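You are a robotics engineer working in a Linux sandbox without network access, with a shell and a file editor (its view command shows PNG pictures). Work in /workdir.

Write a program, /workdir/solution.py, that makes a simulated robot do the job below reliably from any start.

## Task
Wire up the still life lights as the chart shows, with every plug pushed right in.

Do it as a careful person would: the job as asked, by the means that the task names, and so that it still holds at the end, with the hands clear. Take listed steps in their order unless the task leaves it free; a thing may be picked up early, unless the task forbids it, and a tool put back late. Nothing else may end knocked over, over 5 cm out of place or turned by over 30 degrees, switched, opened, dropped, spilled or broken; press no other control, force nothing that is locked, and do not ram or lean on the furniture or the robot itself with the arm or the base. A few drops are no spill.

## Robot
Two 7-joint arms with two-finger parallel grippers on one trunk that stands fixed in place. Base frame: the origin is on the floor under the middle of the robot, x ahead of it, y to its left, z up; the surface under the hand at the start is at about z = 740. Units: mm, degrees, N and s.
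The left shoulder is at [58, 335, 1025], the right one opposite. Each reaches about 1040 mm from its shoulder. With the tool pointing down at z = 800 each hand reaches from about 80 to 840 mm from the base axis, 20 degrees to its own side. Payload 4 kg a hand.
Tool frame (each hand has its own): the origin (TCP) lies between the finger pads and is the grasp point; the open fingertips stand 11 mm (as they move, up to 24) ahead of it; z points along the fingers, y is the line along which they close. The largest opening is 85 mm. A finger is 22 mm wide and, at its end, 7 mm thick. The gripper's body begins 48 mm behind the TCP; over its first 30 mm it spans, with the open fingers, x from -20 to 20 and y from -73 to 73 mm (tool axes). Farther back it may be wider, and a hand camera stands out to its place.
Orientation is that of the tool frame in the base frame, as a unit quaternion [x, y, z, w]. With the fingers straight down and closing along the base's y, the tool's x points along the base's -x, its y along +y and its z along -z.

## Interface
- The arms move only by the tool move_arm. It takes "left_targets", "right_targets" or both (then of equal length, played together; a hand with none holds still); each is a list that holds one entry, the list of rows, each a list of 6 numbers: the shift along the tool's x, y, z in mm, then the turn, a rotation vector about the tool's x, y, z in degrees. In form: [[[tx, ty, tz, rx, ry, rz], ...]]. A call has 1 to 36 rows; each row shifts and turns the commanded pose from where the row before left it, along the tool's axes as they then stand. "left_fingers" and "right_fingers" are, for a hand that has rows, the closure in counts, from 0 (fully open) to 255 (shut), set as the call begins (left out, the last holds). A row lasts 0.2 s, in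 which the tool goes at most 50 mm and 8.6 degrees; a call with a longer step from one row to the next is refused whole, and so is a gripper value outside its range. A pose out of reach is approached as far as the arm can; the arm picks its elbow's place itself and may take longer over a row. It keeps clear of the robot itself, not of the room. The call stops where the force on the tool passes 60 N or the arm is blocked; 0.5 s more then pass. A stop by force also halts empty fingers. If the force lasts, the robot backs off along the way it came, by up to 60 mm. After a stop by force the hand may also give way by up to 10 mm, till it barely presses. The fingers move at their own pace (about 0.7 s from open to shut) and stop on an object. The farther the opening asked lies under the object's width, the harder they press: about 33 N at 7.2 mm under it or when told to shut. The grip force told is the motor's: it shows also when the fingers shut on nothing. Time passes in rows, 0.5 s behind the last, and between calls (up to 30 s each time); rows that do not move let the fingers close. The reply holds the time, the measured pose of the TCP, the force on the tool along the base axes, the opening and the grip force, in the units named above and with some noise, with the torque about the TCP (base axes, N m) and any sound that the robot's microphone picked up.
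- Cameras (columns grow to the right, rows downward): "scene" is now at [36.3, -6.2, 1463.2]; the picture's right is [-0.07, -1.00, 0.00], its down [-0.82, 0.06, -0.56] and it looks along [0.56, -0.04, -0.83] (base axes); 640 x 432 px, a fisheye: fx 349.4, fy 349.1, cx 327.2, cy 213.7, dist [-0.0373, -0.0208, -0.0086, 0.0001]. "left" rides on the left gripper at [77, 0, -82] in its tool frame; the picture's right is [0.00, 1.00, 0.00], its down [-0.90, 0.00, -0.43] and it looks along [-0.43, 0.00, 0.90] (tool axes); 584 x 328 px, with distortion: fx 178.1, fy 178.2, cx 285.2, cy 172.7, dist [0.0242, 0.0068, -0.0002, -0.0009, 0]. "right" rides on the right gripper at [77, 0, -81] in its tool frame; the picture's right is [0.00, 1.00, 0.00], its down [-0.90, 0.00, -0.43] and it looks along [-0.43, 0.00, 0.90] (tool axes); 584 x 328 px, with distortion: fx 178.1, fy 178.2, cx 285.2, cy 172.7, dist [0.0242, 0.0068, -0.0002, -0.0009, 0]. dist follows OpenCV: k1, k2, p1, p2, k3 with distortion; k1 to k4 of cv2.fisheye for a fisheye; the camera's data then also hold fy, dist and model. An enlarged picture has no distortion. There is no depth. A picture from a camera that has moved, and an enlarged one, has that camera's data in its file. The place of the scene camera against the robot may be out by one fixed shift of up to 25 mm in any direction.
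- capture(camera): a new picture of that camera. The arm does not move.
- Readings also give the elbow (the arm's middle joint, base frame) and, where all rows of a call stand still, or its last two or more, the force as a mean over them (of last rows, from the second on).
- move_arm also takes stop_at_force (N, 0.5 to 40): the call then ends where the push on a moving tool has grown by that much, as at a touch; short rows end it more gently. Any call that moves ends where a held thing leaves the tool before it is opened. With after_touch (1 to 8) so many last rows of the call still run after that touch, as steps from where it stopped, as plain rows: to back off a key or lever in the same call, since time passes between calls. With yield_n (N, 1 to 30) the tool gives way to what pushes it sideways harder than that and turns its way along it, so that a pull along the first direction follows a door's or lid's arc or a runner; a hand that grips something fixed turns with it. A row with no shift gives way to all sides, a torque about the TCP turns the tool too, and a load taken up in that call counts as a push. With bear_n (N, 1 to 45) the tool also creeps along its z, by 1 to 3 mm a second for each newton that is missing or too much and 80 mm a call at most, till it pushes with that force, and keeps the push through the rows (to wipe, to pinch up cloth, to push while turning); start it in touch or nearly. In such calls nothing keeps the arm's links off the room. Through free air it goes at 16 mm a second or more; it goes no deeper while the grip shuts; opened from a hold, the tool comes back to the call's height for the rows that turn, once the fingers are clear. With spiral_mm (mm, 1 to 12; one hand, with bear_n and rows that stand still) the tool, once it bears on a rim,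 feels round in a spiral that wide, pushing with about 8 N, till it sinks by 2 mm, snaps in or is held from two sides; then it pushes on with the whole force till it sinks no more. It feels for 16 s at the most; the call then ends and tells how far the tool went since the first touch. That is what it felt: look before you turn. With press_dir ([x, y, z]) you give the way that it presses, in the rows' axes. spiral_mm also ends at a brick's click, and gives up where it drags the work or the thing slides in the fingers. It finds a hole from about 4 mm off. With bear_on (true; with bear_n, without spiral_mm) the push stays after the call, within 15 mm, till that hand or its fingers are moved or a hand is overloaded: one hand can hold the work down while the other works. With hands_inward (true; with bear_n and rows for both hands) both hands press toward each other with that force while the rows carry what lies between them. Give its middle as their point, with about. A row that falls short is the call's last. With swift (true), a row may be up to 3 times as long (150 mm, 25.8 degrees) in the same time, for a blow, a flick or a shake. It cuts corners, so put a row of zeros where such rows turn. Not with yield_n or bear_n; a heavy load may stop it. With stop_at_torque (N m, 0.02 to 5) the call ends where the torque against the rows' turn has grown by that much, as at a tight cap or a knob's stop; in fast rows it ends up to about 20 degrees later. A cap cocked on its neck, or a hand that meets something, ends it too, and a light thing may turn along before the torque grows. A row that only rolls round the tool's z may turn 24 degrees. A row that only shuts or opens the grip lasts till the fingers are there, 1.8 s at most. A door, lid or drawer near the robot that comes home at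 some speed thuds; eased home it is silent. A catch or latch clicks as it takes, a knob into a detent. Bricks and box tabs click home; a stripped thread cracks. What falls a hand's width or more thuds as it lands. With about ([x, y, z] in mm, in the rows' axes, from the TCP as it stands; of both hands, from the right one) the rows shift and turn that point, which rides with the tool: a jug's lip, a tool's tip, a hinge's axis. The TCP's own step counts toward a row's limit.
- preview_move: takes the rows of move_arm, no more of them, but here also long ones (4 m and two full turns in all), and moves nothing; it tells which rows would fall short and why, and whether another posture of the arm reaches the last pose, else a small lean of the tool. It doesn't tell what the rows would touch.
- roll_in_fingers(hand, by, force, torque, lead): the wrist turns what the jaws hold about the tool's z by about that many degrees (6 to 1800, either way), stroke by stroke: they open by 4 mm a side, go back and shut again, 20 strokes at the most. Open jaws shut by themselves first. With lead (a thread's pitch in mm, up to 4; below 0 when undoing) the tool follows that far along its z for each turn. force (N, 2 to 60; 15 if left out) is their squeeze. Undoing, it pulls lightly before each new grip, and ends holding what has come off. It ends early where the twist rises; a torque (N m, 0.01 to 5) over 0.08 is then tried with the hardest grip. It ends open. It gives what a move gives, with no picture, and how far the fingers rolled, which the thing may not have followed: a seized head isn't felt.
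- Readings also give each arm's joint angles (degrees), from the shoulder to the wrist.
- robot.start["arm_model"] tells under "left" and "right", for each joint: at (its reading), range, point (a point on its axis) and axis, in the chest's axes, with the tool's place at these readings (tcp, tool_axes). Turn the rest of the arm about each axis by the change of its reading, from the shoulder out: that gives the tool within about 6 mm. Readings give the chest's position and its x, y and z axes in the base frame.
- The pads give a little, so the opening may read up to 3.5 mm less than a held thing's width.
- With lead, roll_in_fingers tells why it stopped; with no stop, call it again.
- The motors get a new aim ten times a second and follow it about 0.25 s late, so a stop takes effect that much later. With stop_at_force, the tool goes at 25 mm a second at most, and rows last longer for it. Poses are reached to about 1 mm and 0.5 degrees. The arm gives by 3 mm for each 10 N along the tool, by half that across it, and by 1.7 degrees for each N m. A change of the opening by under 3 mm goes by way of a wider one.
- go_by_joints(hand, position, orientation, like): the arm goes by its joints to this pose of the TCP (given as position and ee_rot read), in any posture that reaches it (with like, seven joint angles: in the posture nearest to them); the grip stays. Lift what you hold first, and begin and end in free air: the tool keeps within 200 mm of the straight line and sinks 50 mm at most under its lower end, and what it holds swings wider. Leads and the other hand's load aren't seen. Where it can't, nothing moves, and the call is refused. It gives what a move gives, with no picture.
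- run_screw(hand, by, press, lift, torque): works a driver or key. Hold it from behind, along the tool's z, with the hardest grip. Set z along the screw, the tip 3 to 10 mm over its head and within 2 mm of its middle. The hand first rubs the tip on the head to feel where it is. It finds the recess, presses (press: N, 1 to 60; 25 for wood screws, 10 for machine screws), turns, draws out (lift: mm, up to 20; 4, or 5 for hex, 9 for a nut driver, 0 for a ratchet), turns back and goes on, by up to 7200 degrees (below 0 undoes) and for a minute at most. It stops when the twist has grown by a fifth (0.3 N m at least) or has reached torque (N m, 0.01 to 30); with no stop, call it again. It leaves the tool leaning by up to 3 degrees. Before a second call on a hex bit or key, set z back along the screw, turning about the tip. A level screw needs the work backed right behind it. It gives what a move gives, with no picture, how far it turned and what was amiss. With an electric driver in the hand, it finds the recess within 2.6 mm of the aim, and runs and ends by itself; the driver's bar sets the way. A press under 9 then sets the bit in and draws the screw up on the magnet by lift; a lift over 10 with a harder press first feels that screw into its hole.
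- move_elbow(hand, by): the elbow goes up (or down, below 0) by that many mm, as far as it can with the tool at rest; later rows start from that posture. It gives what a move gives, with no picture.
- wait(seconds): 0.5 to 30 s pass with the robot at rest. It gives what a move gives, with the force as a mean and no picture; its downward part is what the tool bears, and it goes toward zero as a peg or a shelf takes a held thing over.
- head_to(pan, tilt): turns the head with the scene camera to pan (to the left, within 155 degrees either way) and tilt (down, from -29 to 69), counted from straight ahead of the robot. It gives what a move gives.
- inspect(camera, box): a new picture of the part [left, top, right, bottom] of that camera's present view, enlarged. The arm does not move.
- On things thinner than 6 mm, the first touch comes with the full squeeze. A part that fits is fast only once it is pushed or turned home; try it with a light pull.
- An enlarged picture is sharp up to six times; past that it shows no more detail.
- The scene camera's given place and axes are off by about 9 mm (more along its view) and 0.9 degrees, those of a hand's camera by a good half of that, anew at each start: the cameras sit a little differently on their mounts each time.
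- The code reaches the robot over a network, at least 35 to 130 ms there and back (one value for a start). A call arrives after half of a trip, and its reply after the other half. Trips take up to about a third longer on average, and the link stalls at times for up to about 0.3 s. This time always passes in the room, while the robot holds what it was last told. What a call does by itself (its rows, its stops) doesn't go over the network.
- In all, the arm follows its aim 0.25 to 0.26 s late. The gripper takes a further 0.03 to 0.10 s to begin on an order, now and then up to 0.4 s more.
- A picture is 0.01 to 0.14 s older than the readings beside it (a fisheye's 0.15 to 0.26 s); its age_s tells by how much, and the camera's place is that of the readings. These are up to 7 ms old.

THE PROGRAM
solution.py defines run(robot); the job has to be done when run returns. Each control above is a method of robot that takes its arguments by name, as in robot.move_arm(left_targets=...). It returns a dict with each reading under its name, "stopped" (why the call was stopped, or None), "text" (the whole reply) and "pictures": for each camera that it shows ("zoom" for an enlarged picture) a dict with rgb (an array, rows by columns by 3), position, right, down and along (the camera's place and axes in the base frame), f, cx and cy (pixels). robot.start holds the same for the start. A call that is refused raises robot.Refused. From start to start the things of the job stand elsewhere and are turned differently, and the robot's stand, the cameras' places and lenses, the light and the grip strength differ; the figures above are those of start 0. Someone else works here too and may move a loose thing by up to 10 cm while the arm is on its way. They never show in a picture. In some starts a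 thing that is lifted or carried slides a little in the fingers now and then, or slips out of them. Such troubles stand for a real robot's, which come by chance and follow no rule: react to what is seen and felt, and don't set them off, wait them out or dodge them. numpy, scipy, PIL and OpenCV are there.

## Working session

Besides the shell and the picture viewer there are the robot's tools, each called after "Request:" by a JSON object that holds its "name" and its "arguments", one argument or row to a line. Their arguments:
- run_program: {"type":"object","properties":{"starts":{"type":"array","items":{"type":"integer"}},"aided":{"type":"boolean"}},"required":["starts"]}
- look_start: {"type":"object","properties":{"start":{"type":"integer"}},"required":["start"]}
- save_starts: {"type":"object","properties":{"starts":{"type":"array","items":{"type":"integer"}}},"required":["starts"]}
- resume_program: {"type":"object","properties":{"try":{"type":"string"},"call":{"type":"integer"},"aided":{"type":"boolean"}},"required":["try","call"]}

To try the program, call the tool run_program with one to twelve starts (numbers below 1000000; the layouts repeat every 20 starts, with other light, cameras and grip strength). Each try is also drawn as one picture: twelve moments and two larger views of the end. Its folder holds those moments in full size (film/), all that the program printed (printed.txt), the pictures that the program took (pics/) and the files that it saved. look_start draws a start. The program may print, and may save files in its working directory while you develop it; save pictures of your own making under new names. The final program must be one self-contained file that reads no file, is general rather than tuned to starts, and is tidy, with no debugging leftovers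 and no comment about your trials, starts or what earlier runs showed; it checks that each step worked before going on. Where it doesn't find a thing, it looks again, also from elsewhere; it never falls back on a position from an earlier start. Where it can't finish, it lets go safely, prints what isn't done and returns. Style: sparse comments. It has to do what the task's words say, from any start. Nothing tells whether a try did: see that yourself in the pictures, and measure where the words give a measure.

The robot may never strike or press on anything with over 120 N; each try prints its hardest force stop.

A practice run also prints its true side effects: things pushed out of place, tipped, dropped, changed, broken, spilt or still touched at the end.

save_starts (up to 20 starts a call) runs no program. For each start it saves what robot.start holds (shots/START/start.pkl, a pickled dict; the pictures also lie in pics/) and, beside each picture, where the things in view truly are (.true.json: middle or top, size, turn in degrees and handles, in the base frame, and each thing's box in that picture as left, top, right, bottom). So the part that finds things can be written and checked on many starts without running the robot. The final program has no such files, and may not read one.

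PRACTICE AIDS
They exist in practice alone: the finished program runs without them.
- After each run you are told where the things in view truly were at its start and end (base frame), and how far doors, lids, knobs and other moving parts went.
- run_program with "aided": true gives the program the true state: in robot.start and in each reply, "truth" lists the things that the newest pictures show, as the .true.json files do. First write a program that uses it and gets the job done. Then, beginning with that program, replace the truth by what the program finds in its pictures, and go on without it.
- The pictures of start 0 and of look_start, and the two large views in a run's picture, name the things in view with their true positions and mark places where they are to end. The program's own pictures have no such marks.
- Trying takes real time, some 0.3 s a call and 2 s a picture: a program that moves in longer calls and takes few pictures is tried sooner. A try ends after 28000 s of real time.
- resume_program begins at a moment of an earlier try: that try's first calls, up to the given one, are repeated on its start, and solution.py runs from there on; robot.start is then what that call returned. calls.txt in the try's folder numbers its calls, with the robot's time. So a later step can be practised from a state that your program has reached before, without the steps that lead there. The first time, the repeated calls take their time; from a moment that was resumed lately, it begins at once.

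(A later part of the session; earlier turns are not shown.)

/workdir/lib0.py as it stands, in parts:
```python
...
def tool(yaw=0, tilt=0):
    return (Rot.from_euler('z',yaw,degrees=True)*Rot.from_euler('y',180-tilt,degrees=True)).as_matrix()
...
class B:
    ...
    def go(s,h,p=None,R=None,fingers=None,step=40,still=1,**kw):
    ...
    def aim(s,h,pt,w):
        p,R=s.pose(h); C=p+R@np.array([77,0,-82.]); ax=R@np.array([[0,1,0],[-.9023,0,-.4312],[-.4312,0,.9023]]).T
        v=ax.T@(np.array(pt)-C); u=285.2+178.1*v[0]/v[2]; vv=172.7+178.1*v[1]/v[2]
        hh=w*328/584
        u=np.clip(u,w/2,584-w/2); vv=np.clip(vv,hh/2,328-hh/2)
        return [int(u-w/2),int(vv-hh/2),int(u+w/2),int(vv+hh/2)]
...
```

View /workdir/tmp/a.png

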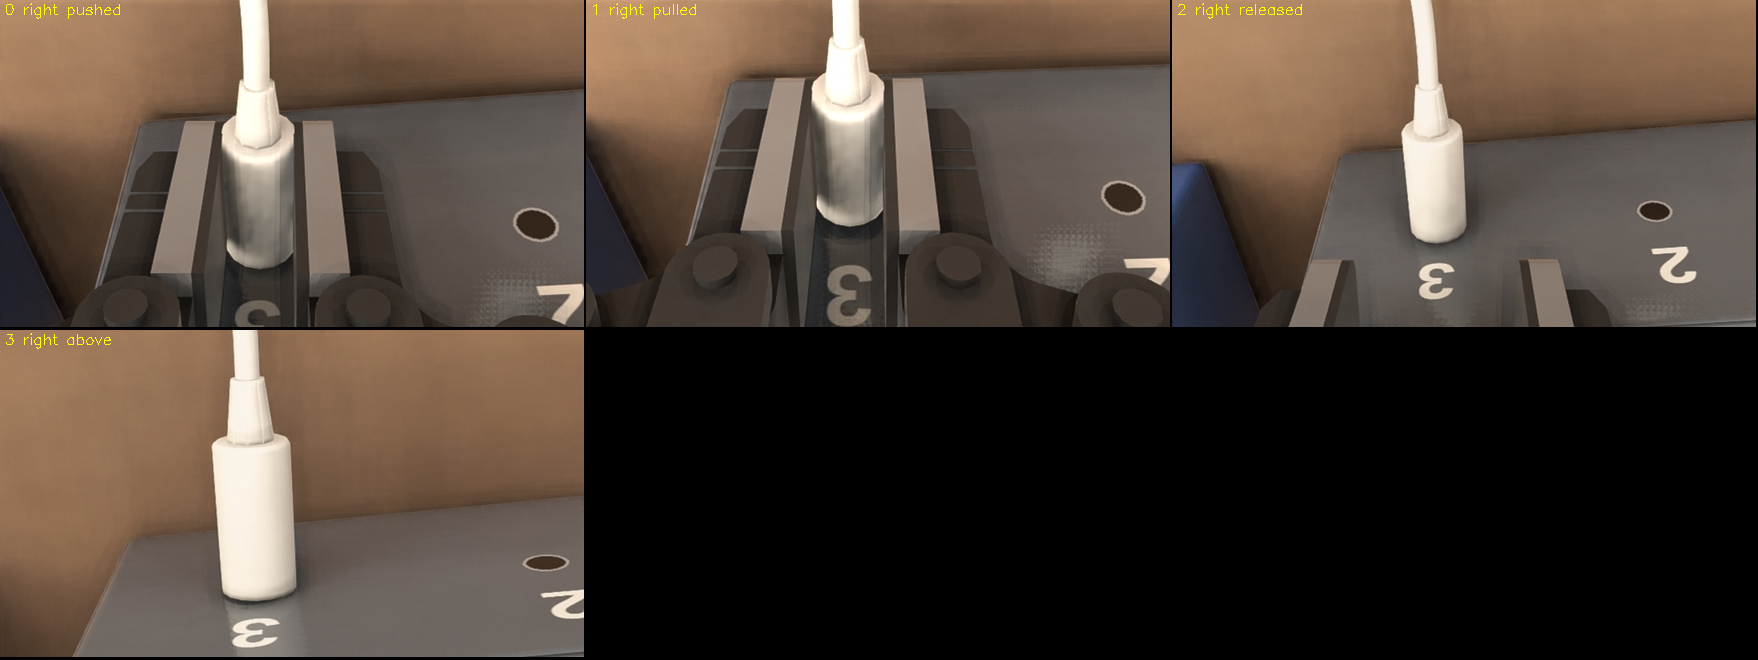

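```bash
cd /workdir; cat > ortho0.py <<'EOF'
import pickle,cv2,numpy as np
def project(p,X):
    v=(X-p['position'])@np.array([p['right'],p['down'],p['along']]).T
    z=np.maximum(v[...,2],1e-3); x,y=v[...,0]/z,v[...,1]/z
    if p.get('model')=='fisheye':
        r=np.hypot(x,y)+1e-9;t=np.arctan(r);k=p['dist'];s=t*(1+k[0]*t**2+k[1]*t**4+k[2]*t**6+k[3]*t**8)/r;x,y=x*s,y*s
    elif 'dist' in p:
        k=p['dist'];r2=x*x+y*y;s=1+k[0]*r2+k[1]*r2**2; x,y=x*s,y*s
    return p['cx']+p['f']*x,p['cy']+p.get('fy',p['f'])*y
if __name__=='__main__':
    ims=[]
    for i in (19,18,11,0,15,12):
        s=pickle.load(open(f'shots/{i}/start.pkl','rb'))
        xs=np.arange(1200,100,-2.5);ys=np.arange(800,-800,-2.5)
        X=np.stack(np.broadcast_arrays(xs[:,None],ys[None,:],740.),-1)
        p=s['pictures']['scene'];u,v=project(p,X)
        im=cv2.remap(p['rgb'][:,:,::-1],u.astype('f'),v.astype('f'),1)
        for x in range(200,1200,100): cv2.line(im,(0,int((1200-x)/2.5)),(8,int((1200-x)/2.5)),(0,255,255)); cv2.putText(im,str(x),(10,int((1200-x)/2.5)+4),0,.35,(0,255,255))
        for y in range(-700,800,100): cv2.line(im,(int((800-y)/2.5),0),(int((800-y)/2.5),440),(0,120,120)); cv2.putText(im,str(y),(int((800-y)/2.5)-10,20),0,.35,(0,255,255))
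        cv2.putText(im,str(i),(560,400),0,1,(0,255,255),2)
        ims.append(im)
    cv2.imwrite('tmp/a.png',np.vstack([np.hstack(ims[:3]),np.hstack(ims[3:])]))
EOF
python3 ortho0.py
```

```text
(no output)
```

View /workdir/tmp/a.png

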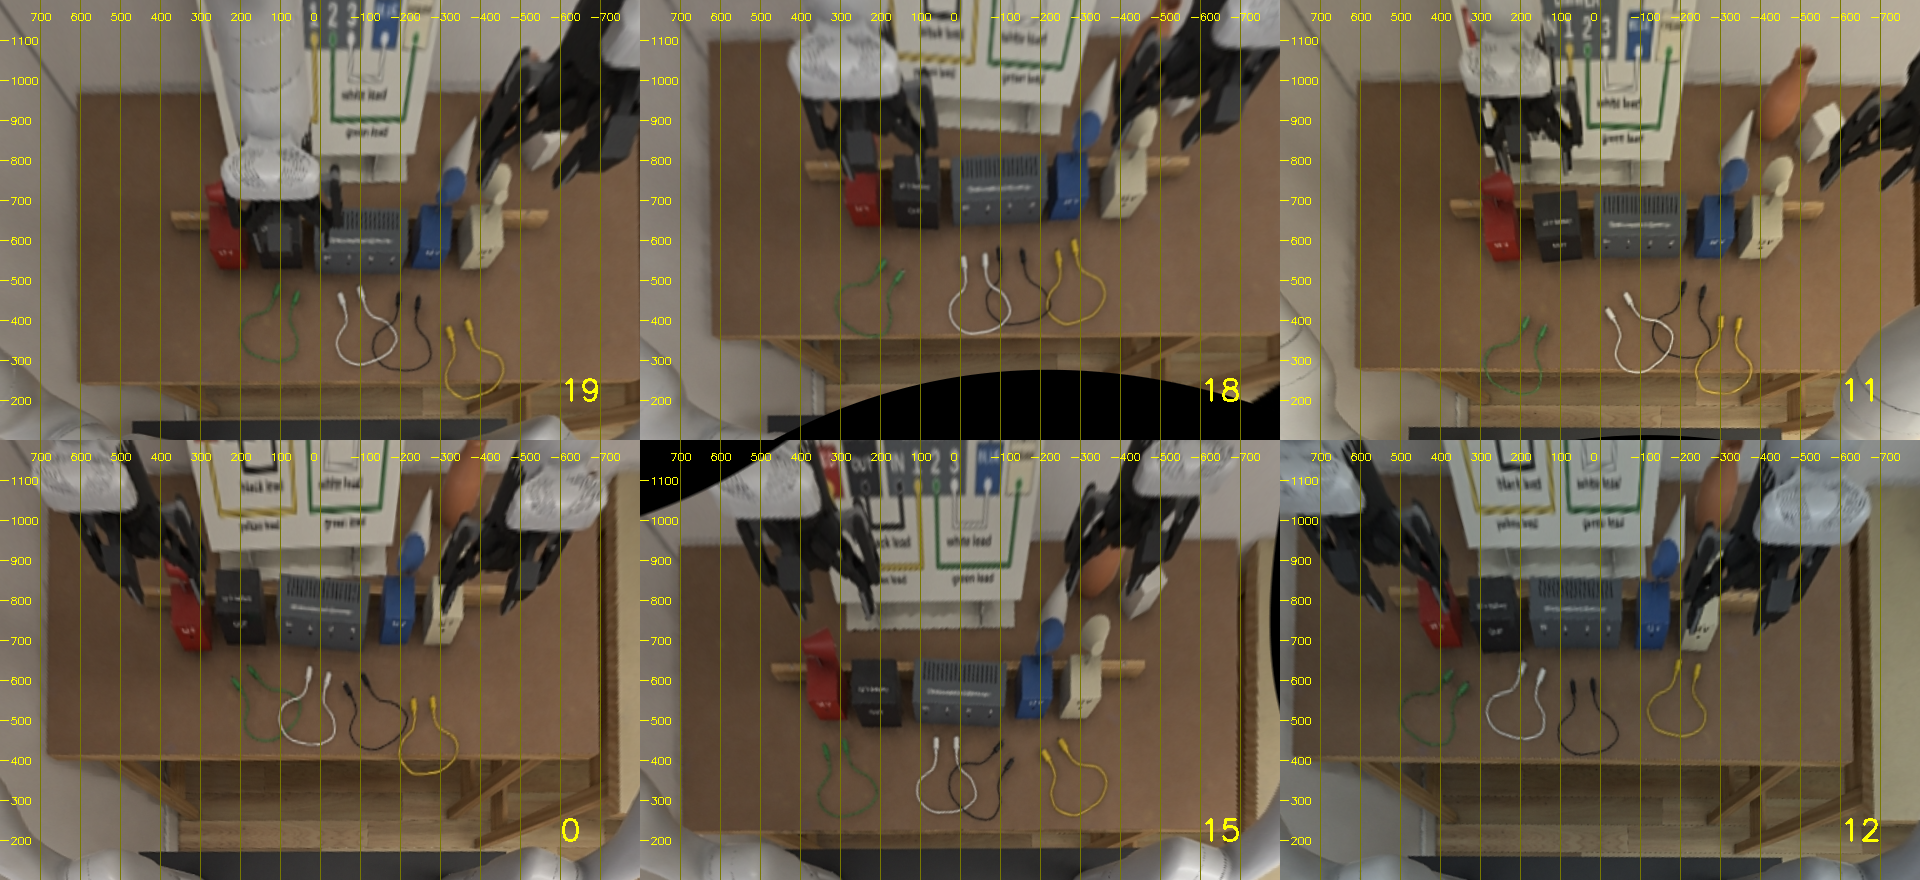

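```bash
cd /workdir; cat lib0.py > solution.py; cat >> solution.py <<'EOF'
def project(p,X):
    v=(X-p['position'])@np.array([p['right'],p['down'],p['along']]).T
    z=np.maximum(v[...,2],1e-3); x,y=v[...,0]/z,v[...,1]/z
    r=np.hypot(x,y)+1e-9;t=np.arctan(r);k=p['dist'];s=t*(1+k[0]*t**2+k[1]*t**4+k[2]*t**6+k[3]*t**8)/r;x,y=x*s,y*s
    return np.stack([p['cx']+p['f']*x,p['cy']+p.get('fy',p['f'])*y],-1)
def run(robot):
    b=B(robot); T={}
    def keep(r,cam,tag,key='zoom'):
        p=dict(r['pictures'][key]); p.update(tag=tag,hand=cam,truth=r.get('truth')); b.D.append(p)
        if cam!='scene': p['tcp']=b.last[cam+'_position']; p['q']=b.last[cam+'_ee_rot']; p['w']=b.last[cam+'_gripper_width']
        for t in r['truth']:
            if 'plug' not in t['name']: T[t['name']]=t
        return p
    park={'left':[350,400,1050],'right':[350,-400,1050]}
    for h in park: b.go(h,park[h],tool())
    b.last=robot.head_to(pan=0,tilt=55)
    r=robot.capture(camera='scene'); p=keep(r,'scene','full','scene')
    plugs=[t for t in r['truth'] if 'plug' in t['name']]
    c=np.array(T['blue spotlight']['centre'])+[-65,180,-67]
    def sbox(X):
        u=project(p,np.array(X,float)); return [int(max(0,u[:,0].min())),int(max(0,u[:,1].min())),int(min(640,u[:,0].max())),int(min(432,u[:,1].max()))]
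    keep(robot.inspect(camera='scene',box=sbox(c+[[120,450,90],[120,-450,90],[-320,450,0],[-320,-450,0],[-320,0,0],[120,0,90]])),'scene','table')
    for s in (1,-1):
        keep(robot.inspect(camera='scene',box=sbox(c+[[20,s*450,0],[20,-s*20,0],[-320,s*450,0],[-320,-s*20,0]])),'scene','half')
    keep(robot.inspect(camera='scene',box=sbox(c+[[230,250,40],[230,-170,40],[300,250,330],[300,-170,330]])),'scene','chart')
    for h,devs,col in (('right',('blue','cream'),('black','yellow')),('left',('battery','red'),('white','green'))):
        S=c+[-10,0,40]
        for k,(d,y,t) in enumerate([([-90,0,80],0,30),([-90,0,30],0,25),([-90,0,60],0,0),([-70,-40,60],30,15),([-70,40,60],-30,15)]):
            b.go(h,S+d,tool(y,t),still=2,fingers=0)
            keep(robot.inspect(camera=h,box=b.aim(h,S,300)),h,'dim%d'%k)
        for d in devs:
            t=[v for k,v in T.items() if k.startswith(d)]
            if not t: continue
            S=np.array(t[0]['centre'])*[1,1,0]+[-58,0,780]
            b.go(h,S+[-45,20,100],tool(0,12),still=2,fingers=215)
            keep(robot.inspect(camera=h,box=b.aim(h,S,200)),h,d)
        for d in col:
            t=[v for v in plugs if v['name'].startswith(d)][0]
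            a=t['yaw']+90; R=tool(a,12); G=np.array(t['centre'])
            b.go(h,G-21*R[:,2]+[0,0,90],R,fingers=170,still=2)
            keep(robot.inspect(camera=h,box=b.aim(h,G,200)),h,d)
        b.go(h,park[h],tool())
    pickle.dump(b.D,open('D.pkl','wb'))
EOF
```

```text
(no output)
```

Request:
{"name": "run_program", "arguments": {
  "starts": [21,22,23,25,27,28,30,31,32,35,37,39],
  "aided": true
}}

```text
start 21: the program crashed; ended at 8 s after 4 calls; force stops 0; side effects: none; picture: runs/007_start21/film.png
truly, at the start (base frame, mm): green lead middle [415.0, 307.0, 742.0]; green plug middle [513.0, 358.0, 746.0], turned -75.0 degrees; green plug middle [525.0, 310.0, 746.0], turned -75.0 degrees; white lead middle [435.0, 129.0, 742.0]; white plug middle [531.0, 182.0, 746.0], turned -74.0 degrees; white plug middle [545.0, 134.0, 746.0], turned -74.0 degrees; black lead middle [456.0, -105.0, 742.0]; black plug middle [559.0, -72.0, 746.0], turned -85.0 degrees; black plug middle [564.0, -121.0, 746.0], turned -84.0 degrees; yellow lead middle [386.0, -188.0, 741.0]; yellow plug middle [490.0, -135.0, 746.0], turned -71.0 degrees; yellow plug middle [494.0, -189.0, 746.0], turned -78.0 degrees; battery pack middle [672.0, 230.0, 782.0], turned -99.0 degrees; red spotlight middle [695.0, 349.0, 807.0], turned -90.0 degrees; lamp dimmer middle [685.0, 50.0, 777.0], turned -90.0 degrees; blue spotlight middle [699.0, -119.0, 807.0], turned -88.0 degrees
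truly, at the end (base frame, mm): green lead middle [415.0, 307.0, 742.0]; green plug middle [513.0, 358.0, 746.0], turned -75.0 degrees; green plug middle [525.0, 310.0, 746.0], turned -75.0 degrees; white lead middle [435.0, 129.0, 742.0]; white plug middle [531.0, 182.0, 746.0], turned -74.0 degrees; white plug middle [545.0, 134.0, 746.0], turned -74.0 degrees; black lead middle [456.0, -105.0, 742.0]; black plug middle [559.0, -72.0, 746.0], turned -85.0 degrees; black plug middle [564.0, -121.0, 746.0], turned -84.0 degrees; yellow lead middle [386.0, -188.0, 741.0]; yellow plug middle [490.0, -135.0, 746.0], turned -71.0 degrees; yellow plug middle [494.0, -189.0, 746.0], turned -78.0 degrees; red spotlight middle [695.0, 349.0, 807.0], turned -90.0 degrees
go left [ 350.  400. 1050.] -> [ 350.   400.  1048.6] ang [ 0. -0.  0.] F [1.0, 0.2, 0.4] T [0.0, 0.02, 0.02] w 85.4 0.1 t 2.3 []
go right [ 350. -400. 1050.] -> [ 347.9 -401.1 1050.1] ang [ 0.11 -0.    0.11] F [0.3, 0.7, -0.4] T [-0.01, 0.04, 0.02] w 85.2 0.0 t 6.0 []
Traceback (most recent call last):
  File "solution.py", line 71, in run
    c=np.array(T['blue spotlight']['centre'])+[-65,180,-67]
               ~^^^^^^^^^^^^^^^^^^
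KeyError: 'blue spotlight'

start 22: the program crashed; ended at 7 s after 4 calls; force stops 0; side effects: none; picture: runs/007_start22/film.png
truly, at the start (base frame, mm): green lead middle [430.0, 170.0, 742.0]; green plug middle [526.0, 223.0, 746.0], turned -75.0 degrees; green plug middle [540.0, 174.0, 746.0], turned -75.0 degrees; white lead middle [437.0, 3.0, 744.0]; white plug middle [548.0, -3.0, 746.0], turned -109.0 degrees; white plug middle [532.0, -50.0, 747.0], turned -108.0 degrees; black lead middle [452.0, -83.0, 742.0]; black plug middle [560.0, -104.0, 746.0], turned -114.0 degrees; black plug middle [539.0, -150.0, 746.0], turned -114.0 degrees; yellow lead middle [409.0, -251.0, 742.0]; yellow plug middle [519.0, -252.0, 746.0], turned -104.0 degrees; yellow plug middle [507.0, -301.0, 746.0], turned -104.0 degrees; blue spotlight middle [700.0, -235.0, 807.0], turned -90.0 degrees; cream spotlight middle [699.0, -340.0, 807.0], turned -90.0 degrees; lamp dimmer middle [677.0, -59.0, 777.0], turned -95.0 degrees; battery pack middle [685.0, 140.0, 782.0], turned -90.0 degrees
truly, at the end (base frame, mm): green lead middle [430.0, 170.0, 742.0]; green plug middle [526.0, 223.0, 746.0], turned -75.0 degrees; green plug middle [540.0, 174.0, 746.0], turned -75.0 degrees; white lead middle [437.0, 3.0, 744.0]; white plug middle [548.0, -3.0, 746.0], turned -109.0 degrees; white plug middle [532.0, -50.0, 747.0], turned -108.0 degrees; black lead middle [452.0, -83.0, 742.0]; black plug middle [560.0, -104.0, 746.0], turned -114.0 degrees; black plug middle [539.0, -150.0, 746.0], turned -114.0 degrees; yellow lead middle [409.0, -251.0, 742.0]; yellow plug middle [519.0, -252.0, 746.0], turned -104.0 degrees; yellow plug middle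 [507.0, -301.0, 746.0], turned -104.0 degrees; cream spotlight middle [699.0, -340.0, 807.0], turned -90.0 degrees; red spotlight middle [683.0, 251.0, 807.0], turned -88.0 degrees
go left [ 350.  400. 1050.] -> [ 350.8  400.9 1049.8] ang [-0.11  0.11  0.  ] F [-0.1, 0.5, 0.0] T [-0.01, 0.0, -0.01] w 85.1 0.1 t 3.7 []
go right [ 350. -400. 1050.] -> [ 348.6 -399.7 1049.4] ang [ 0.11  0.11 -0.  ] F [0.7, -0.8, 0.4] T [0.01, 0.01, 0.0] w 85.2 0.0 t 5.8 []
Traceback (most recent call last):
  File "solution.py", line 71, in run
    c=np.array(T['blue spotlight']['centre'])+[-65,180,-67]
               ~^^^^^^^^^^^^^^^^^^
KeyError: 'blue spotlight'

start 23: the program crashed; ended at 7 s after 4 calls; force stops 0; side effects: none; picture: runs/007_start23/film.png
truly, at the start (base frame, mm): green lead middle [381.0, 323.0, 742.0]; green plug middle [473.0, 382.0, 746.0], turned -71.0 degrees; green plug middle [490.0, 335.0, 746.0], turned -71.0 degrees; white lead middle [372.0, 125.0, 742.0]; white plug middle [480.0, 105.0, 746.0], turned -113.0 degrees; white plug middle [460.0, 59.0, 746.0], turned -113.0 degrees; black lead middle [362.0, -89.0, 743.0]; black plug middle [464.0, -43.0, 746.0], turned -78.0 degrees; black plug middle [473.0, -96.0, 746.0], turned -79.0 degrees; yellow lead middle [365.0, -211.0, 743.0]; yellow plug middle [473.0, -192.0, 746.0], turned -95.0 degrees; yellow plug middle [472.0, -246.0, 746.0], turned -95.0 degrees; blue spotlight middle [600.0, -127.0, 807.0], turned -89.0 degrees; cream spotlight middle [599.0, -240.0, 807.0], turned -90.0 degrees; battery pack middle [585.0, 240.0, 782.0], turned -90.0 degrees; red spotlight middle [591.0, 359.0, 807.0], turned -88.0 degrees
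truly, at the end (base frame, mm): green lead middle [381.0, 323.0, 742.0]; green plug middle [473.0, 382.0, 746.0], turned -71.0 degrees; green plug middle [490.0, 335.0, 746.0], turned -71.0 degrees; white lead middle [372.0, 125.0, 742.0]; white plug middle [480.0, 105.0, 746.0], turned -113.0 degrees; white plug middle [460.0, 59.0, 746.0], turned -113.0 degrees; black lead middle [362.0, -89.0, 743.0]; black plug middle [464.0, -43.0, 746.0], turned -78.0 degrees; black plug middle [473.0, -96.0, 746.0], turned -79.0 degrees; yellow lead middle [365.0, -211.0, 743.0]; yellow plug middle [473.0, -192.0, 746.0], turned -95.0 degrees; yellow plug middle [472.0, -246.0, 746.0], turned -95.0 degrees; red spotlight middle [591.0, 359.0, 807.0], turned -88.0 degrees; battery pack middle [585.0, 240.0, 782.0], turned -90.0 degrees; cream spotlight middle [599.0, -240.0, 807.0], turned -90.0 degrees
go left [ 350.  400. 1050.] -> [ 350.3  399.7 1049.6] ang [0.   0.11 0.  ] F [-0.3, -0.3, 0.4] T [0.0, -0.01, 0.02] w 85.4 0.0 t 1.8 []
go right [ 350. -400. 1050.] -> [ 350.2 -400.1 1050.5] ang [ 0.11 -0.   -0.  ] F [0.9, -0.6, 0.4] T [-0.01, 0.02, 0.01] w 85.0 0.0 t 5.2 []
Traceback (most recent call last):
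  File "solution.py", line 71, in run
    c=np.array(T['blue spotlight']['centre'])+[-65,180,-67]
               ~^^^^^^^^^^^^^^^^^^
KeyError: 'blue spotlight'

start 25: the program crashed; ended at 7 s after 4 calls; force stops 0; side effects: none; picture: runs/007_start25/film.png
truly, at the start (base frame, mm): green lead middle [361.0, 335.0, 742.0]; green plug middle [471.0, 328.0, 746.0], turned -106.0 degrees; green plug middle [457.0, 281.0, 746.0], turned -106.0 degrees; white lead middle [340.0, 85.0, 742.0]; white plug middle [450.0, 88.0, 746.0], turned -102.0 degrees; white plug middle [439.0, 39.0, 746.0], turned -102.0 degrees; black lead middle [322.0, -93.0, 742.0]; black plug middle [410.0, -26.0, 746.0], turned -66.0 degrees; black plug middle [430.0, -71.0, 746.0], turned -66.0 degrees; yellow lead middle [306.0, -243.0, 742.0]; yellow plug middle [400.0, -186.0, 746.0], turned -73.0 degrees; yellow plug middle [415.0, -234.0, 746.0], turned -73.0 degrees; blue spotlight middle [599.0, -127.0, 807.0], turned -90.0 degrees; cream spotlight middle [599.0, -240.0, 807.0], turned -90.0 degrees; lamp dimmer middle [572.0, 51.0, 777.0], turned -84.0 degrees; battery pack middle [567.0, 236.0, 782.0], turned -96.0 degrees
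truly, at the end (base frame, mm): green lead middle [361.0, 335.0, 742.0]; green plug middle [471.0, 328.0, 746.0], turned -106.0 degrees; green plug middle [457.0, 281.0, 746.0], turned -106.0 degrees; white lead middle [340.0, 85.0, 742.0]; white plug middle [450.0, 88.0, 746.0], turned -102.0 degrees; white plug middle [439.0, 39.0, 746.0], turned -102.0 degrees; black lead middle [322.0, -93.0, 742.0]; black plug middle [410.0, -26.0, 746.0], turned -66.0 degrees; black plug middle [430.0, -71.0, 746.0], turned -66.0 degrees; yellow lead middle [306.0, -243.0, 742.0]; yellow plug middle [400.0, -186.0, 746.0], turned -73.0 degrees; yellow plug middle [415.0, -234.0, 746.0], turned -73.0 degrees; red spotlight middle [596.0, 353.0, 807.0], turned -90.0 degrees; battery pack middle [567.0, 236.0, 782.0], turned -96.0 degrees; cream spotlight middle [599.0, -240.0, 807.0], turned -90.0 degrees
go left [ 350.  400. 1050.] -> [ 349.3  399.8 1049.8] ang [-0.11  0.23  0.11] F [0.0, -0.8, -0.5] T [0.01, -0.02, -0.02] w 84.9 0.1 t 1.6 []
go right [ 350. -400. 1050.] -> [ 349.4 -400.  1049.2] ang [ 0.   -0.    0.11] F [-0.2, 0.6, 0.0] T [0.0, 0.0, 0.01] w 85.3 0.1 t 5.4 []
Traceback (most recent call last):
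  File "solution.py", line 71, in run
    c=np.array(T['blue spotlight']['centre'])+[-65,180,-67]
               ~^^^^^^^^^^^^^^^^^^
KeyError: 'blue spotlight'

start 27: the program ran to its end; ended at 51 s after 46 calls; force stops 0; side effects: none; picture: runs/007_start27/film.png
truly, at the start (base frame, mm): green lead middle [430.0, 265.0, 742.0]; green plug middle [525.0, 321.0, 746.0], turned -73.0 degrees; green plug middle [540.0, 273.0, 746.0], turned -73.0 degrees; white lead middle [375.0, 76.0, 744.0]; white plug middle [471.0, 130.0, 746.0], turned -74.0 degrees; white plug middle [484.0, 82.0, 746.0], turned -74.0 degrees; black lead middle [356.0, -47.0, 743.0]; black plug middle [464.0, -33.0, 746.0], turned -97.0 degrees; black plug middle [462.0, -84.0, 747.0], turned -99.0 degrees; yellow lead middle [375.0, -129.0, 743.0]; yellow plug middle [477.0, -173.0, 746.0], turned -125.0 degrees; yellow plug middle [447.0, -214.0, 746.0], turned -127.0 degrees; cream spotlight middle [649.0, -290.0, 807.0], turned -90.0 degrees; blue spotlight middle [649.0, -183.0, 807.0], turned -89.0 degrees; battery pack middle [617.0, 181.0, 782.0], turned -83.0 degrees; lamp dimmer middle [629.0, -1.0, 777.0], turned -91.0 degrees
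truly, at the end (base frame, mm): green lead middle [430.0, 265.0, 742.0]; green plug middle [525.0, 321.0, 746.0], turned -73.0 degrees; green plug middle [540.0, 273.0, 746.0], turned -73.0 degrees; white lead middle [375.0, 76.0, 744.0]; white plug middle [471.0, 130.0, 746.0], turned -74.0 degrees; white plug middle [484.0, 82.0, 746.0], turned -74.0 degrees; black lead middle [356.0, -47.0, 743.0]; black plug middle [464.0, -33.0, 746.0], turned -97.0 degrees; black plug middle [462.0, -84.0, 747.0], turned -99.0 degrees; yellow lead middle [375.0, -129.0, 743.0]; yellow plug middle [477.0, -173.0, 746.0], turned -125.0 degrees; yellow plug middle [447.0, -214.0, 746.0], turned -127.0 degrees; red spotlight middle [644.0, 304.0, 807.0], turned -89.0 degrees; cream spotlight middle [649.0, -290.0, 807.0], turned -90.0 degrees; battery pack middle [617.0, 181.0, 782.0], turned -83.0 degrees; blue spotlight middle [649.0, -183.0, 807.0], turned -89.0 degrees
] w 85.1 0.0 t 10.8 []
go right [484.  -3. 840.] -> [483.9  -3.2 840.7] ang [ 0.11  0.23 -0.  ] F [0.0, 0.5, 0.1] T [0.02, 0.0, 0.01] w 85.1 0.1 t 12.7 []
go right [504. -43. 840.] -> [504.1 -42.8 839.2] ang [-0.05 -0.15  0.04] F [0.3, -0.1, -1.1] T [0.02, 0.04, -0.01] w 85.1 0.1 t 14.8 []
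go right [504.  37. 840.] -> [502.2  36.8 839.3] ang [-0.06 -0.12 -0.03] F [0.4, 0.1, -0.5] T [0.02, -0.01, 0.02] w 85.1 0.0 t 17.7 []
go right [ 546. -163.  880.] -> [ 545.5 -163.1  878.4] ang [ 0.09 -0.07 -0.24] F [-0.6, 0.0, 0.1] T [0.0, -0.01, -0.01] w 12.8 0.0 t 20.0 []
go right [ 546. -270.  880.] -> [ 544.3 -271.5  877.2] ang [ 0.09 -0.07 -0.24] F [0.5, -0.6, -0.4] T [0.0, -0.02, 0.01] w 12.8 0.0 t 21.6 []
go right [459.67 -32.47 856.54] -> [461.  -32.1 857.8] ang [ 0.04  0.07 -0.04] F [-0.8, -0.2, -0.6] T [-0.01, -0.01, -0.02] w 28.0 0.0 t 24.1 []
go right [ 473.42 -170.5   856.54] -> [ 473.4 -171.5  858.4] ang [-0.11 -0.06 -0.22] F [-0.1, 0.0, -1.0] T [-0.01, -0.01, 0.04] w 28.0 0.1 t 26.0 []
go right [ 350. -400. 1050.] -> [ 349.2 -397.1 1049.3] ang [ 0.23 -0.11 -0.23] F [-0.4, -0.4, 0.5] T [-0.03, -0.01, 0.02] w 28.0 0.0 t 28.7 []
go left [484.  -3. 860.] -> [483.9  -4.9 861. ] ang [-0.06  0.13 -0.22] F [0.3, 0.2, 0.3] T [0.01, 0.0, 0.02] w 85.0 0.0 t 32.1 []
go left [484.  -3. 810.] -> [482.3  -2.4 809.5] ang [ 0.14 -0.04  0.09] F [-1.1, 0.5, 0.9] T [0.0, -0.01, 0.01] w 85.0 0.0 t 33.6 []
go left [484.  -3. 840.] -> [484.3  -3.4 839. ] ang [-0.11  0.11 -0.11] F [0.8, 0.4, -1.0] T [0.03, 0.0, -0.02] w 85.0 0.0 t 35.5 []
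go left [504. -43. 840.] -> [504.1 -43.3 839.7] ang [-0.27  0.28  0.1 ] F [-0.2, -0.2, 0.2] T [-0.01, 0.01, 0.01] w 85.0 0.0 t 37.6 []
go left [504.  37. 840.] -> [503.4  36.9 840.5] ang [ 0.08 -0.02 -0.07] F [-0.5, 0.1, 0.3] T [0.01, 0.0, 0.02] w 85.0 0.0 t 40.5 []
go left [514. 201. 880.] -> [511.2 198.2 882.9] ang [ 0.   -0.07  0.  ] F [0.0, -0.2, -0.4] T [-0.03, 0.06, -0.05] w 13.6 0.1 t 42.6 []
go left [541. 324. 880.] -> [540.9 322.3 878.4] ang [ 0.   -0.07  0.  ] F [0.2, -0.4, 1.0] T [0.02, -0.02, 0.01] w 13.6 0.0 t 44.5 []
go left [466.8  128.8  856.54] -> [465.9 128.9 857.4] ang [-0.11  0.05 -0.38] F [-0.2, -0.6, -0.3] T [-0.01, -0.01, -0.01] w 28.2 0.1 t 46.8 []
go left [520.82 319.72 856.54] -> [517.8 316.7 857. ] ang [-0.16 -0.07  0.01] F [0.2, 1.1, -0.4] T [0.01, 0.0, 0.0] w 28.7 0.1 t 48.9 []
go left [ 350.  400. 1050.] -> [ 350.4  397.5 1047.8] ang [-0.11  0.23 -0.23] F [1.0, 0.0, -0.4] T [0.03, 0.04, -0.01] w 28.7 0.1 t 51.2 []

start 28: the program ran to its end; ended at 52 s after 46 calls; force stops 0; side effects: none; picture: runs/007_start28/film.png
truly, at the start (base frame, mm): green lead middle [247.0, 162.0, 732.0]; green plug middle [339.0, 211.0, 746.0], turned -69.0 degrees; green plug middle [365.0, 159.0, 746.0], turned -88.0 degrees; white lead middle [357.0, 123.0, 742.0]; white plug middle [468.0, 108.0, 746.0], turned -110.0 degrees; white plug middle [450.0, 62.0, 746.0], turned -115.0 degrees; black lead middle [308.0, -87.0, 742.0]; black plug middle [418.0, -91.0, 746.0], turned -105.0 degrees; black plug middle [405.0, -139.0, 746.0], turned -105.0 degrees; yellow lead middle [361.0, -251.0, 742.0]; yellow plug middle [468.0, -223.0, 746.0], turned -89.0 degrees; yellow plug middle [469.0, -273.0, 746.0], turned -89.0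 degrees; blue spotlight middle [600.0, -234.0, 807.0], turned -90.0 degrees; cream spotlight middle [599.0, -340.0, 807.0], turned -90.0 degrees; battery pack middle [566.0, 135.0, 782.0], turned -87.0 degrees; lamp dimmer middle [564.0, -46.0, 777.0], turned -92.0 degrees
truly, at the end (base frame, mm): green lead middle [247.0, 162.0, 732.0]; green plug middle [339.0, 211.0, 746.0], turned -69.0 degrees; green plug middle [365.0, 159.0, 746.0], turned -88.0 degrees; white lead middle [357.0, 123.0, 742.0]; white plug middle [468.0, 108.0, 746.0], turned -110.0 degrees; white plug middle [450.0, 62.0, 746.0], turned -115.0 degrees; black lead middle [308.0, -87.0, 742.0]; black plug middle [418.0, -91.0, 746.0], turned -105.0 degrees; black plug middle [405.0, -139.0, 746.0], turned -105.0 degrees; yellow lead middle [361.0, -251.0, 742.0]; yellow plug middle [468.0, -223.0, 746.0], turned -89.0 degrees; yellow plug middle [469.0, -273.0, 746.0], turned -89.0 degrees; cream spotlight middle [599.0, -340.0, 807.0], turned -90.0 degrees; red spotlight middle [596.0, 253.0, 807.0], turned -90.0 degrees; blue spotlight middle [600.0, -234.0, 807.0], turned -90.0 degrees; battery pack middle [566.0, 135.0, 782.0], turned -87.0 degrees
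 0.0] w 85.2 0.0 t 12.3 []
go right [435. -54. 840.] -> [435.7 -54.1 840.5] ang [ 0.11 -0.11 -0.  ] F [-0.2, -0.2, -0.4] T [0.01, 0.0, -0.03] w 85.2 0.0 t 14.3 []
go right [455. -94. 840.] -> [454.9 -93.1 840.4] ang [-0.05 -0.15  0.04] F [0.4, 0.2, 0.0] T [-0.04, -0.04, 0.03] w 85.2 0.1 t 16.3 []
go right [455. -14. 840.] -> [453.7 -13.  840.6] ang [-0.26 -0.06  0.11] F [-0.2, -0.2, -0.5] T [0.02, -0.01, 0.01] w 85.2 0.1 t 19.1 []
go right [ 497. -214.  880.] -> [ 496.8 -214.2  878.7] ang [-0.11 -0.07  0.01] F [0.3, 0.1, 0.1] T [0.0, 0.0, 0.04] w 13.8 0.0 t 21.3 []
go right [ 496. -320.  880.] -> [ 497.4 -318.5  879. ] ang [-0.11 -0.07  0.01] F [0.2, -0.1, 0.0] T [0.0, 0.01, -0.01] w 13.8 0.0 t 22.9 []
go right [413.78 -89.87 856.54] -> [413.6 -87.9 855. ] ang [-0.06 -0.29  0.21] F [-1.4, -0.1, -0.3] T [0.01, 0.0, 0.02] w 28.6 0.0 t 25.3 []
go right [ 463.63 -223.08  856.54] -> [ 463.9 -224.2  854.7] ang [-0.09 -0.07  0.16] F [-0.6, -0.1, 0.2] T [0.02, 0.0, -0.01] w 28.6 0.1 t 27.1 []
go right [ 350. -400. 1050.] -> [ 349.7 -399.8 1050.3] ang [ 0.34  0.11 -0.  ] F [0.4, 0.0, 0.2] T [0.04, 0.03, 0.01] w 28.6 0.1 t 29.6 []
go left [435. -54. 860.] -> [435.3 -54.2 858.8] ang [-0.03  0.13 -0.11] F [-0.7, 0.1, -0.3] T [-0.01, -0.02, -0.02] w 85.4 0.0 t 33.3 []
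go left [435. -54. 810.] -> [435.4 -54.  809.1] ang [ 0.09 -0.04 -0.14] F [0.7, 0.2, 0.4] T [0.02, -0.01, 0.02] w 85.4 0.1 t 34.7 []
go left [435. -54. 840.] -> [435.7 -54.2 840.7] ang [-0.11  0.11  0.  ] F [-0.3, -0.4, 0.5] T [0.0, -0.02, -0.03] w 85.4 0.1 t 36.5 []
go left [455. -94. 840.] -> [454.3 -93.6 839.8] ang [-0.05 -0.15  0.04] F [-0.2, 0.5, 0.4] T [-0.01, -0.03, -0.03] w 85.4 0.0 t 38.5 []
go left [455. -14. 840.] -> [454.8 -13.6 839.6] ang [0.12 0.08 0.06] F [-0.4, -1.0, 0.0] T [-0.02, 0.02, 0.0] w 85.4 0.0 t 41.4 []
go left [463. 155. 880.] -> [464.1 156.3 879.8] ang [ 0.23  0.17 -0.02] F [0.5, 0.5, 0.5] T [-0.02, 0.02, -0.03] w 12.8 0.0 t 43.4 []
go left [493. 273. 880.] -> [493.5 275.1 879.5] ang [ 0.   -0.07  0.  ] F [-1.0, 0.2, -0.4] T [0.01, -0.03, 0.02] w 12.8 0.1 t 45.2 []
go left [463.9  109.49 856.54] -> [463.6 109.9 855.5] ang [-0.22  0.05 -0.13] F [-0.1, 0.6, 0.3] T [-0.01, 0.0, -0.04] w 28.2 0.0 t 47.2 []
go left [334.92 209.44 856.54] -> [332.8 209.2 857.4] ang [-0.2  -0.24 -0.01] F [0.2, 0.0, -0.8] T [-0.02, 0.0, 0.0] w 28.2 0.0 t 49.4 []
go left [ 350.  400. 1050.] -> [ 350.7  399.5 1048.3] ang [ 0.11 -0.11 -0.11] F [-0.3, -0.5, 0.4] T [-0.01, 0.01, -0.02] w 28.2 0.1 t 52.0 []

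start 30: the program ran to its end; ended at 53 s after 46 calls; force stops 0; side effects: none; picture: runs/007_start30/film.png
truly, at the start (base frame, mm): green lead middle [341.0, 118.0, 742.0]; green plug middle [425.0, 185.0, 746.0], turned -64.0 degrees; green plug middle [448.0, 141.0, 746.0], turned -65.0 degrees; white lead middle [355.0, -29.0, 743.0]; white plug middle [462.0, -6.0, 746.0], turned -90.0 degrees; white plug middle [463.0, -57.0, 746.0], turned -90.0 degrees; black lead middle [366.0, -236.0, 743.0]; black plug middle [454.0, -170.0, 746.0], turned -64.0 degrees; black plug middle [475.0, -214.0, 746.0], turned -63.0 degrees; yellow lead middle [327.0, -328.0, 742.0]; yellow plug middle [429.0, -291.0, 747.0], turned -86.0 degrees; yellow plug middle [437.0, -340.0, 746.0], turned -83.0 degrees; battery pack middle [560.0, 133.0, 782.0], turned -90.0 degrees; red spotlight middle [589.0, 255.0, 807.0], turned -95.0 degrees; lamp dimmer middle [582.0, -52.0, 777.0], turned -92.0 degrees; wiring chart middle [796.0, 36.0, 903.0], turned -85.0 degrees
truly, at the end (base frame, mm): green lead middle [341.0, 118.0, 742.0]; green plug middle [425.0, 185.0, 746.0], turned -64.0 degrees; green plug middle [448.0, 141.0, 746.0], turned -65.0 degrees; white lead middle [355.0, -29.0, 743.0]; white plug middle [462.0, -6.0, 746.0], turned -90.0 degrees; white plug middle [463.0, -57.0, 746.0], turned -90.0 degrees; black lead middle [366.0, -236.0, 743.0]; black plug middle [454.0, -170.0, 746.0], turned -64.0 degrees; black plug middle [475.0, -214.0, 746.0], turned -63.0 degrees; yellow lead middle [327.0, -328.0, 742.0]; yellow plug middle [429.0, -291.0, 747.0], turned -86.0 degrees; yellow plug middle [437.0, -340.0, 746.0], turned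 -83.0 degrees; cream spotlight middle [599.0, -340.0, 807.0], turned -90.0 degrees; red spotlight middle [589.0, 255.0, 807.0], turned -95.0 degrees; blue spotlight middle [600.0, -234.0, 807.0], turned -90.0 degrees; battery pack middle [560.0, 133.0, 782.0], turned -90.0 degrees
 -0.01] w 85.2 0.1 t 12.0 []
go right [435. -54. 840.] -> [435.3 -53.5 839.3] ang [ 0.11 -0.   -0.23] F [-0.8, -0.1, 0.2] T [0.02, 0.04, 0.02] w 85.2 0.0 t 14.0 []
go right [455. -94. 840.] -> [454.3 -94.1 840.6] ang [-0.03 -0.25 -0.07] F [1.0, -0.4, -1.1] T [-0.02, -0.01, 0.04] w 85.2 0.0 t 16.1 []
go right [455. -14. 840.] -> [455.4 -13.7 840.8] ang [ 0.08 -0.02 -0.07] F [-0.4, 0.2, -0.1] T [-0.01, 0.02, 0.02] w 85.2 0.0 t 19.0 []
go right [ 497. -214.  880.] -> [ 494.9 -214.7  877.8] ang [ 0.1   0.06 -0.13] F [-0.6, -0.3, -0.4] T [-0.03, 0.02, 0.01] w 13.6 0.0 t 21.3 []
go right [ 496. -320.  880.] -> [ 494.9 -319.8  878.8] ang [ 0.09  0.06 -0.24] F [0.0, -0.2, -0.3] T [0.02, 0.0, -0.03] w 13.6 0.1 t 23.0 []
go right [ 450.08 -171.91  856.54] -> [ 451.1 -170.4  856.7] ang [-0.17 -0.02  0.05] F [0.2, -0.6, -0.1] T [-0.01, -0.03, -0.02] w 28.4 0.0 t 24.9 []
go right [ 424.64 -291.3   857.54] -> [ 424.8 -289.8  856.9] ang [0.17 0.29 0.25] F [0.2, 0.2, 0.1] T [-0.01, -0.01, 0.0] w 28.4 0.0 t 26.9 []
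go right [ 350. -400. 1050.] -> [ 349.9 -399.8 1050.1] ang [ 0.11 -0.    0.23] F [-0.5, -0.3, 0.6] T [0.05, 0.05, 0.0] w 28.4 0.1 t 29.1 []
go left [435. -54. 860.] -> [433.2 -53.7 859.8] ang [0.25 0.13 0.05] F [-0.4, -0.4, 0.6] T [-0.06, -0.03, -0.03] w 85.5 0.1 t 32.8 []
go left [435. -54. 810.] -> [434.5 -53.8 810.2] ang [0.25 0.18 0.06] F [0.6, 0.1, 0.1] T [0.0, 0.03, 0.0] w 85.5 0.0 t 34.4 []
go left [435. -54. 840.] -> [434.8 -53.6 840.3] ang [ 0.11 -0.    0.23] F [0.5, -0.2, 0.7] T [0.0, -0.02, 0.01] w 85.5 0.2 t 36.3 []
go left [455. -94. 840.] -> [455.3 -94.7 840.9] ang [-0.15  0.2  -0.03] F [0.2, -0.6, 0.4] T [0.0, 0.0, 0.01] w 85.5 0.2 t 38.4 []
go left [455. -14. 840.] -> [454.4 -13.4 839.7] ang [ 0.08 -0.04 -0.04] F [0.7, 0.1, -0.6] T [0.0, 0.01, 0.03] w 85.5 0.1 t 41.2 []
go left [457. 153. 880.] -> [456.6 154.9 878.9] ang [-0.24  0.05 -0.09] F [-1.4, -1.1, 0.5] T [-0.02, 0.03, 0.0] w 13.4 0.1 t 43.5 []
go left [486. 275. 880.] -> [486.9 275.1 880.3] ang [-0.24  0.05 -0.09] F [-0.6, 0.1, 0.5] T [0.0, -0.01, -0.03] w 13.4 0.1 t 45.4 []
go left [457.63  -6.   856.54] -> [459.9  -7.2 857. ] ang [-0.24  0.05 -0.09] F [0.1, 0.2, 0.0] T [0.03, 0.02, -0.02] w 28.2 0.0 t 48.1 []
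go left [421.08 183.09 856.54] -> [420.4 181.4 858.3] ang [-0.19  0.09  0.05] F [0.3, -0.3, 0.2] T [0.01, -0.02, 0.01] w 28.2 0.0 t 50.2 []
go left [ 350.  400. 1050.] -> [ 350.2  402.3 1050. ] ang [-0.    0.23 -0.11] F [0.1, -0.1, -0.1] T [-0.04, 0.02, -0.04] w 28.2 0.0 t 53.0 []

start 31: the program ran to its end; ended at 53 s after 46 calls; force stops 0; side effects: none; picture: runs/007_start31/film.png
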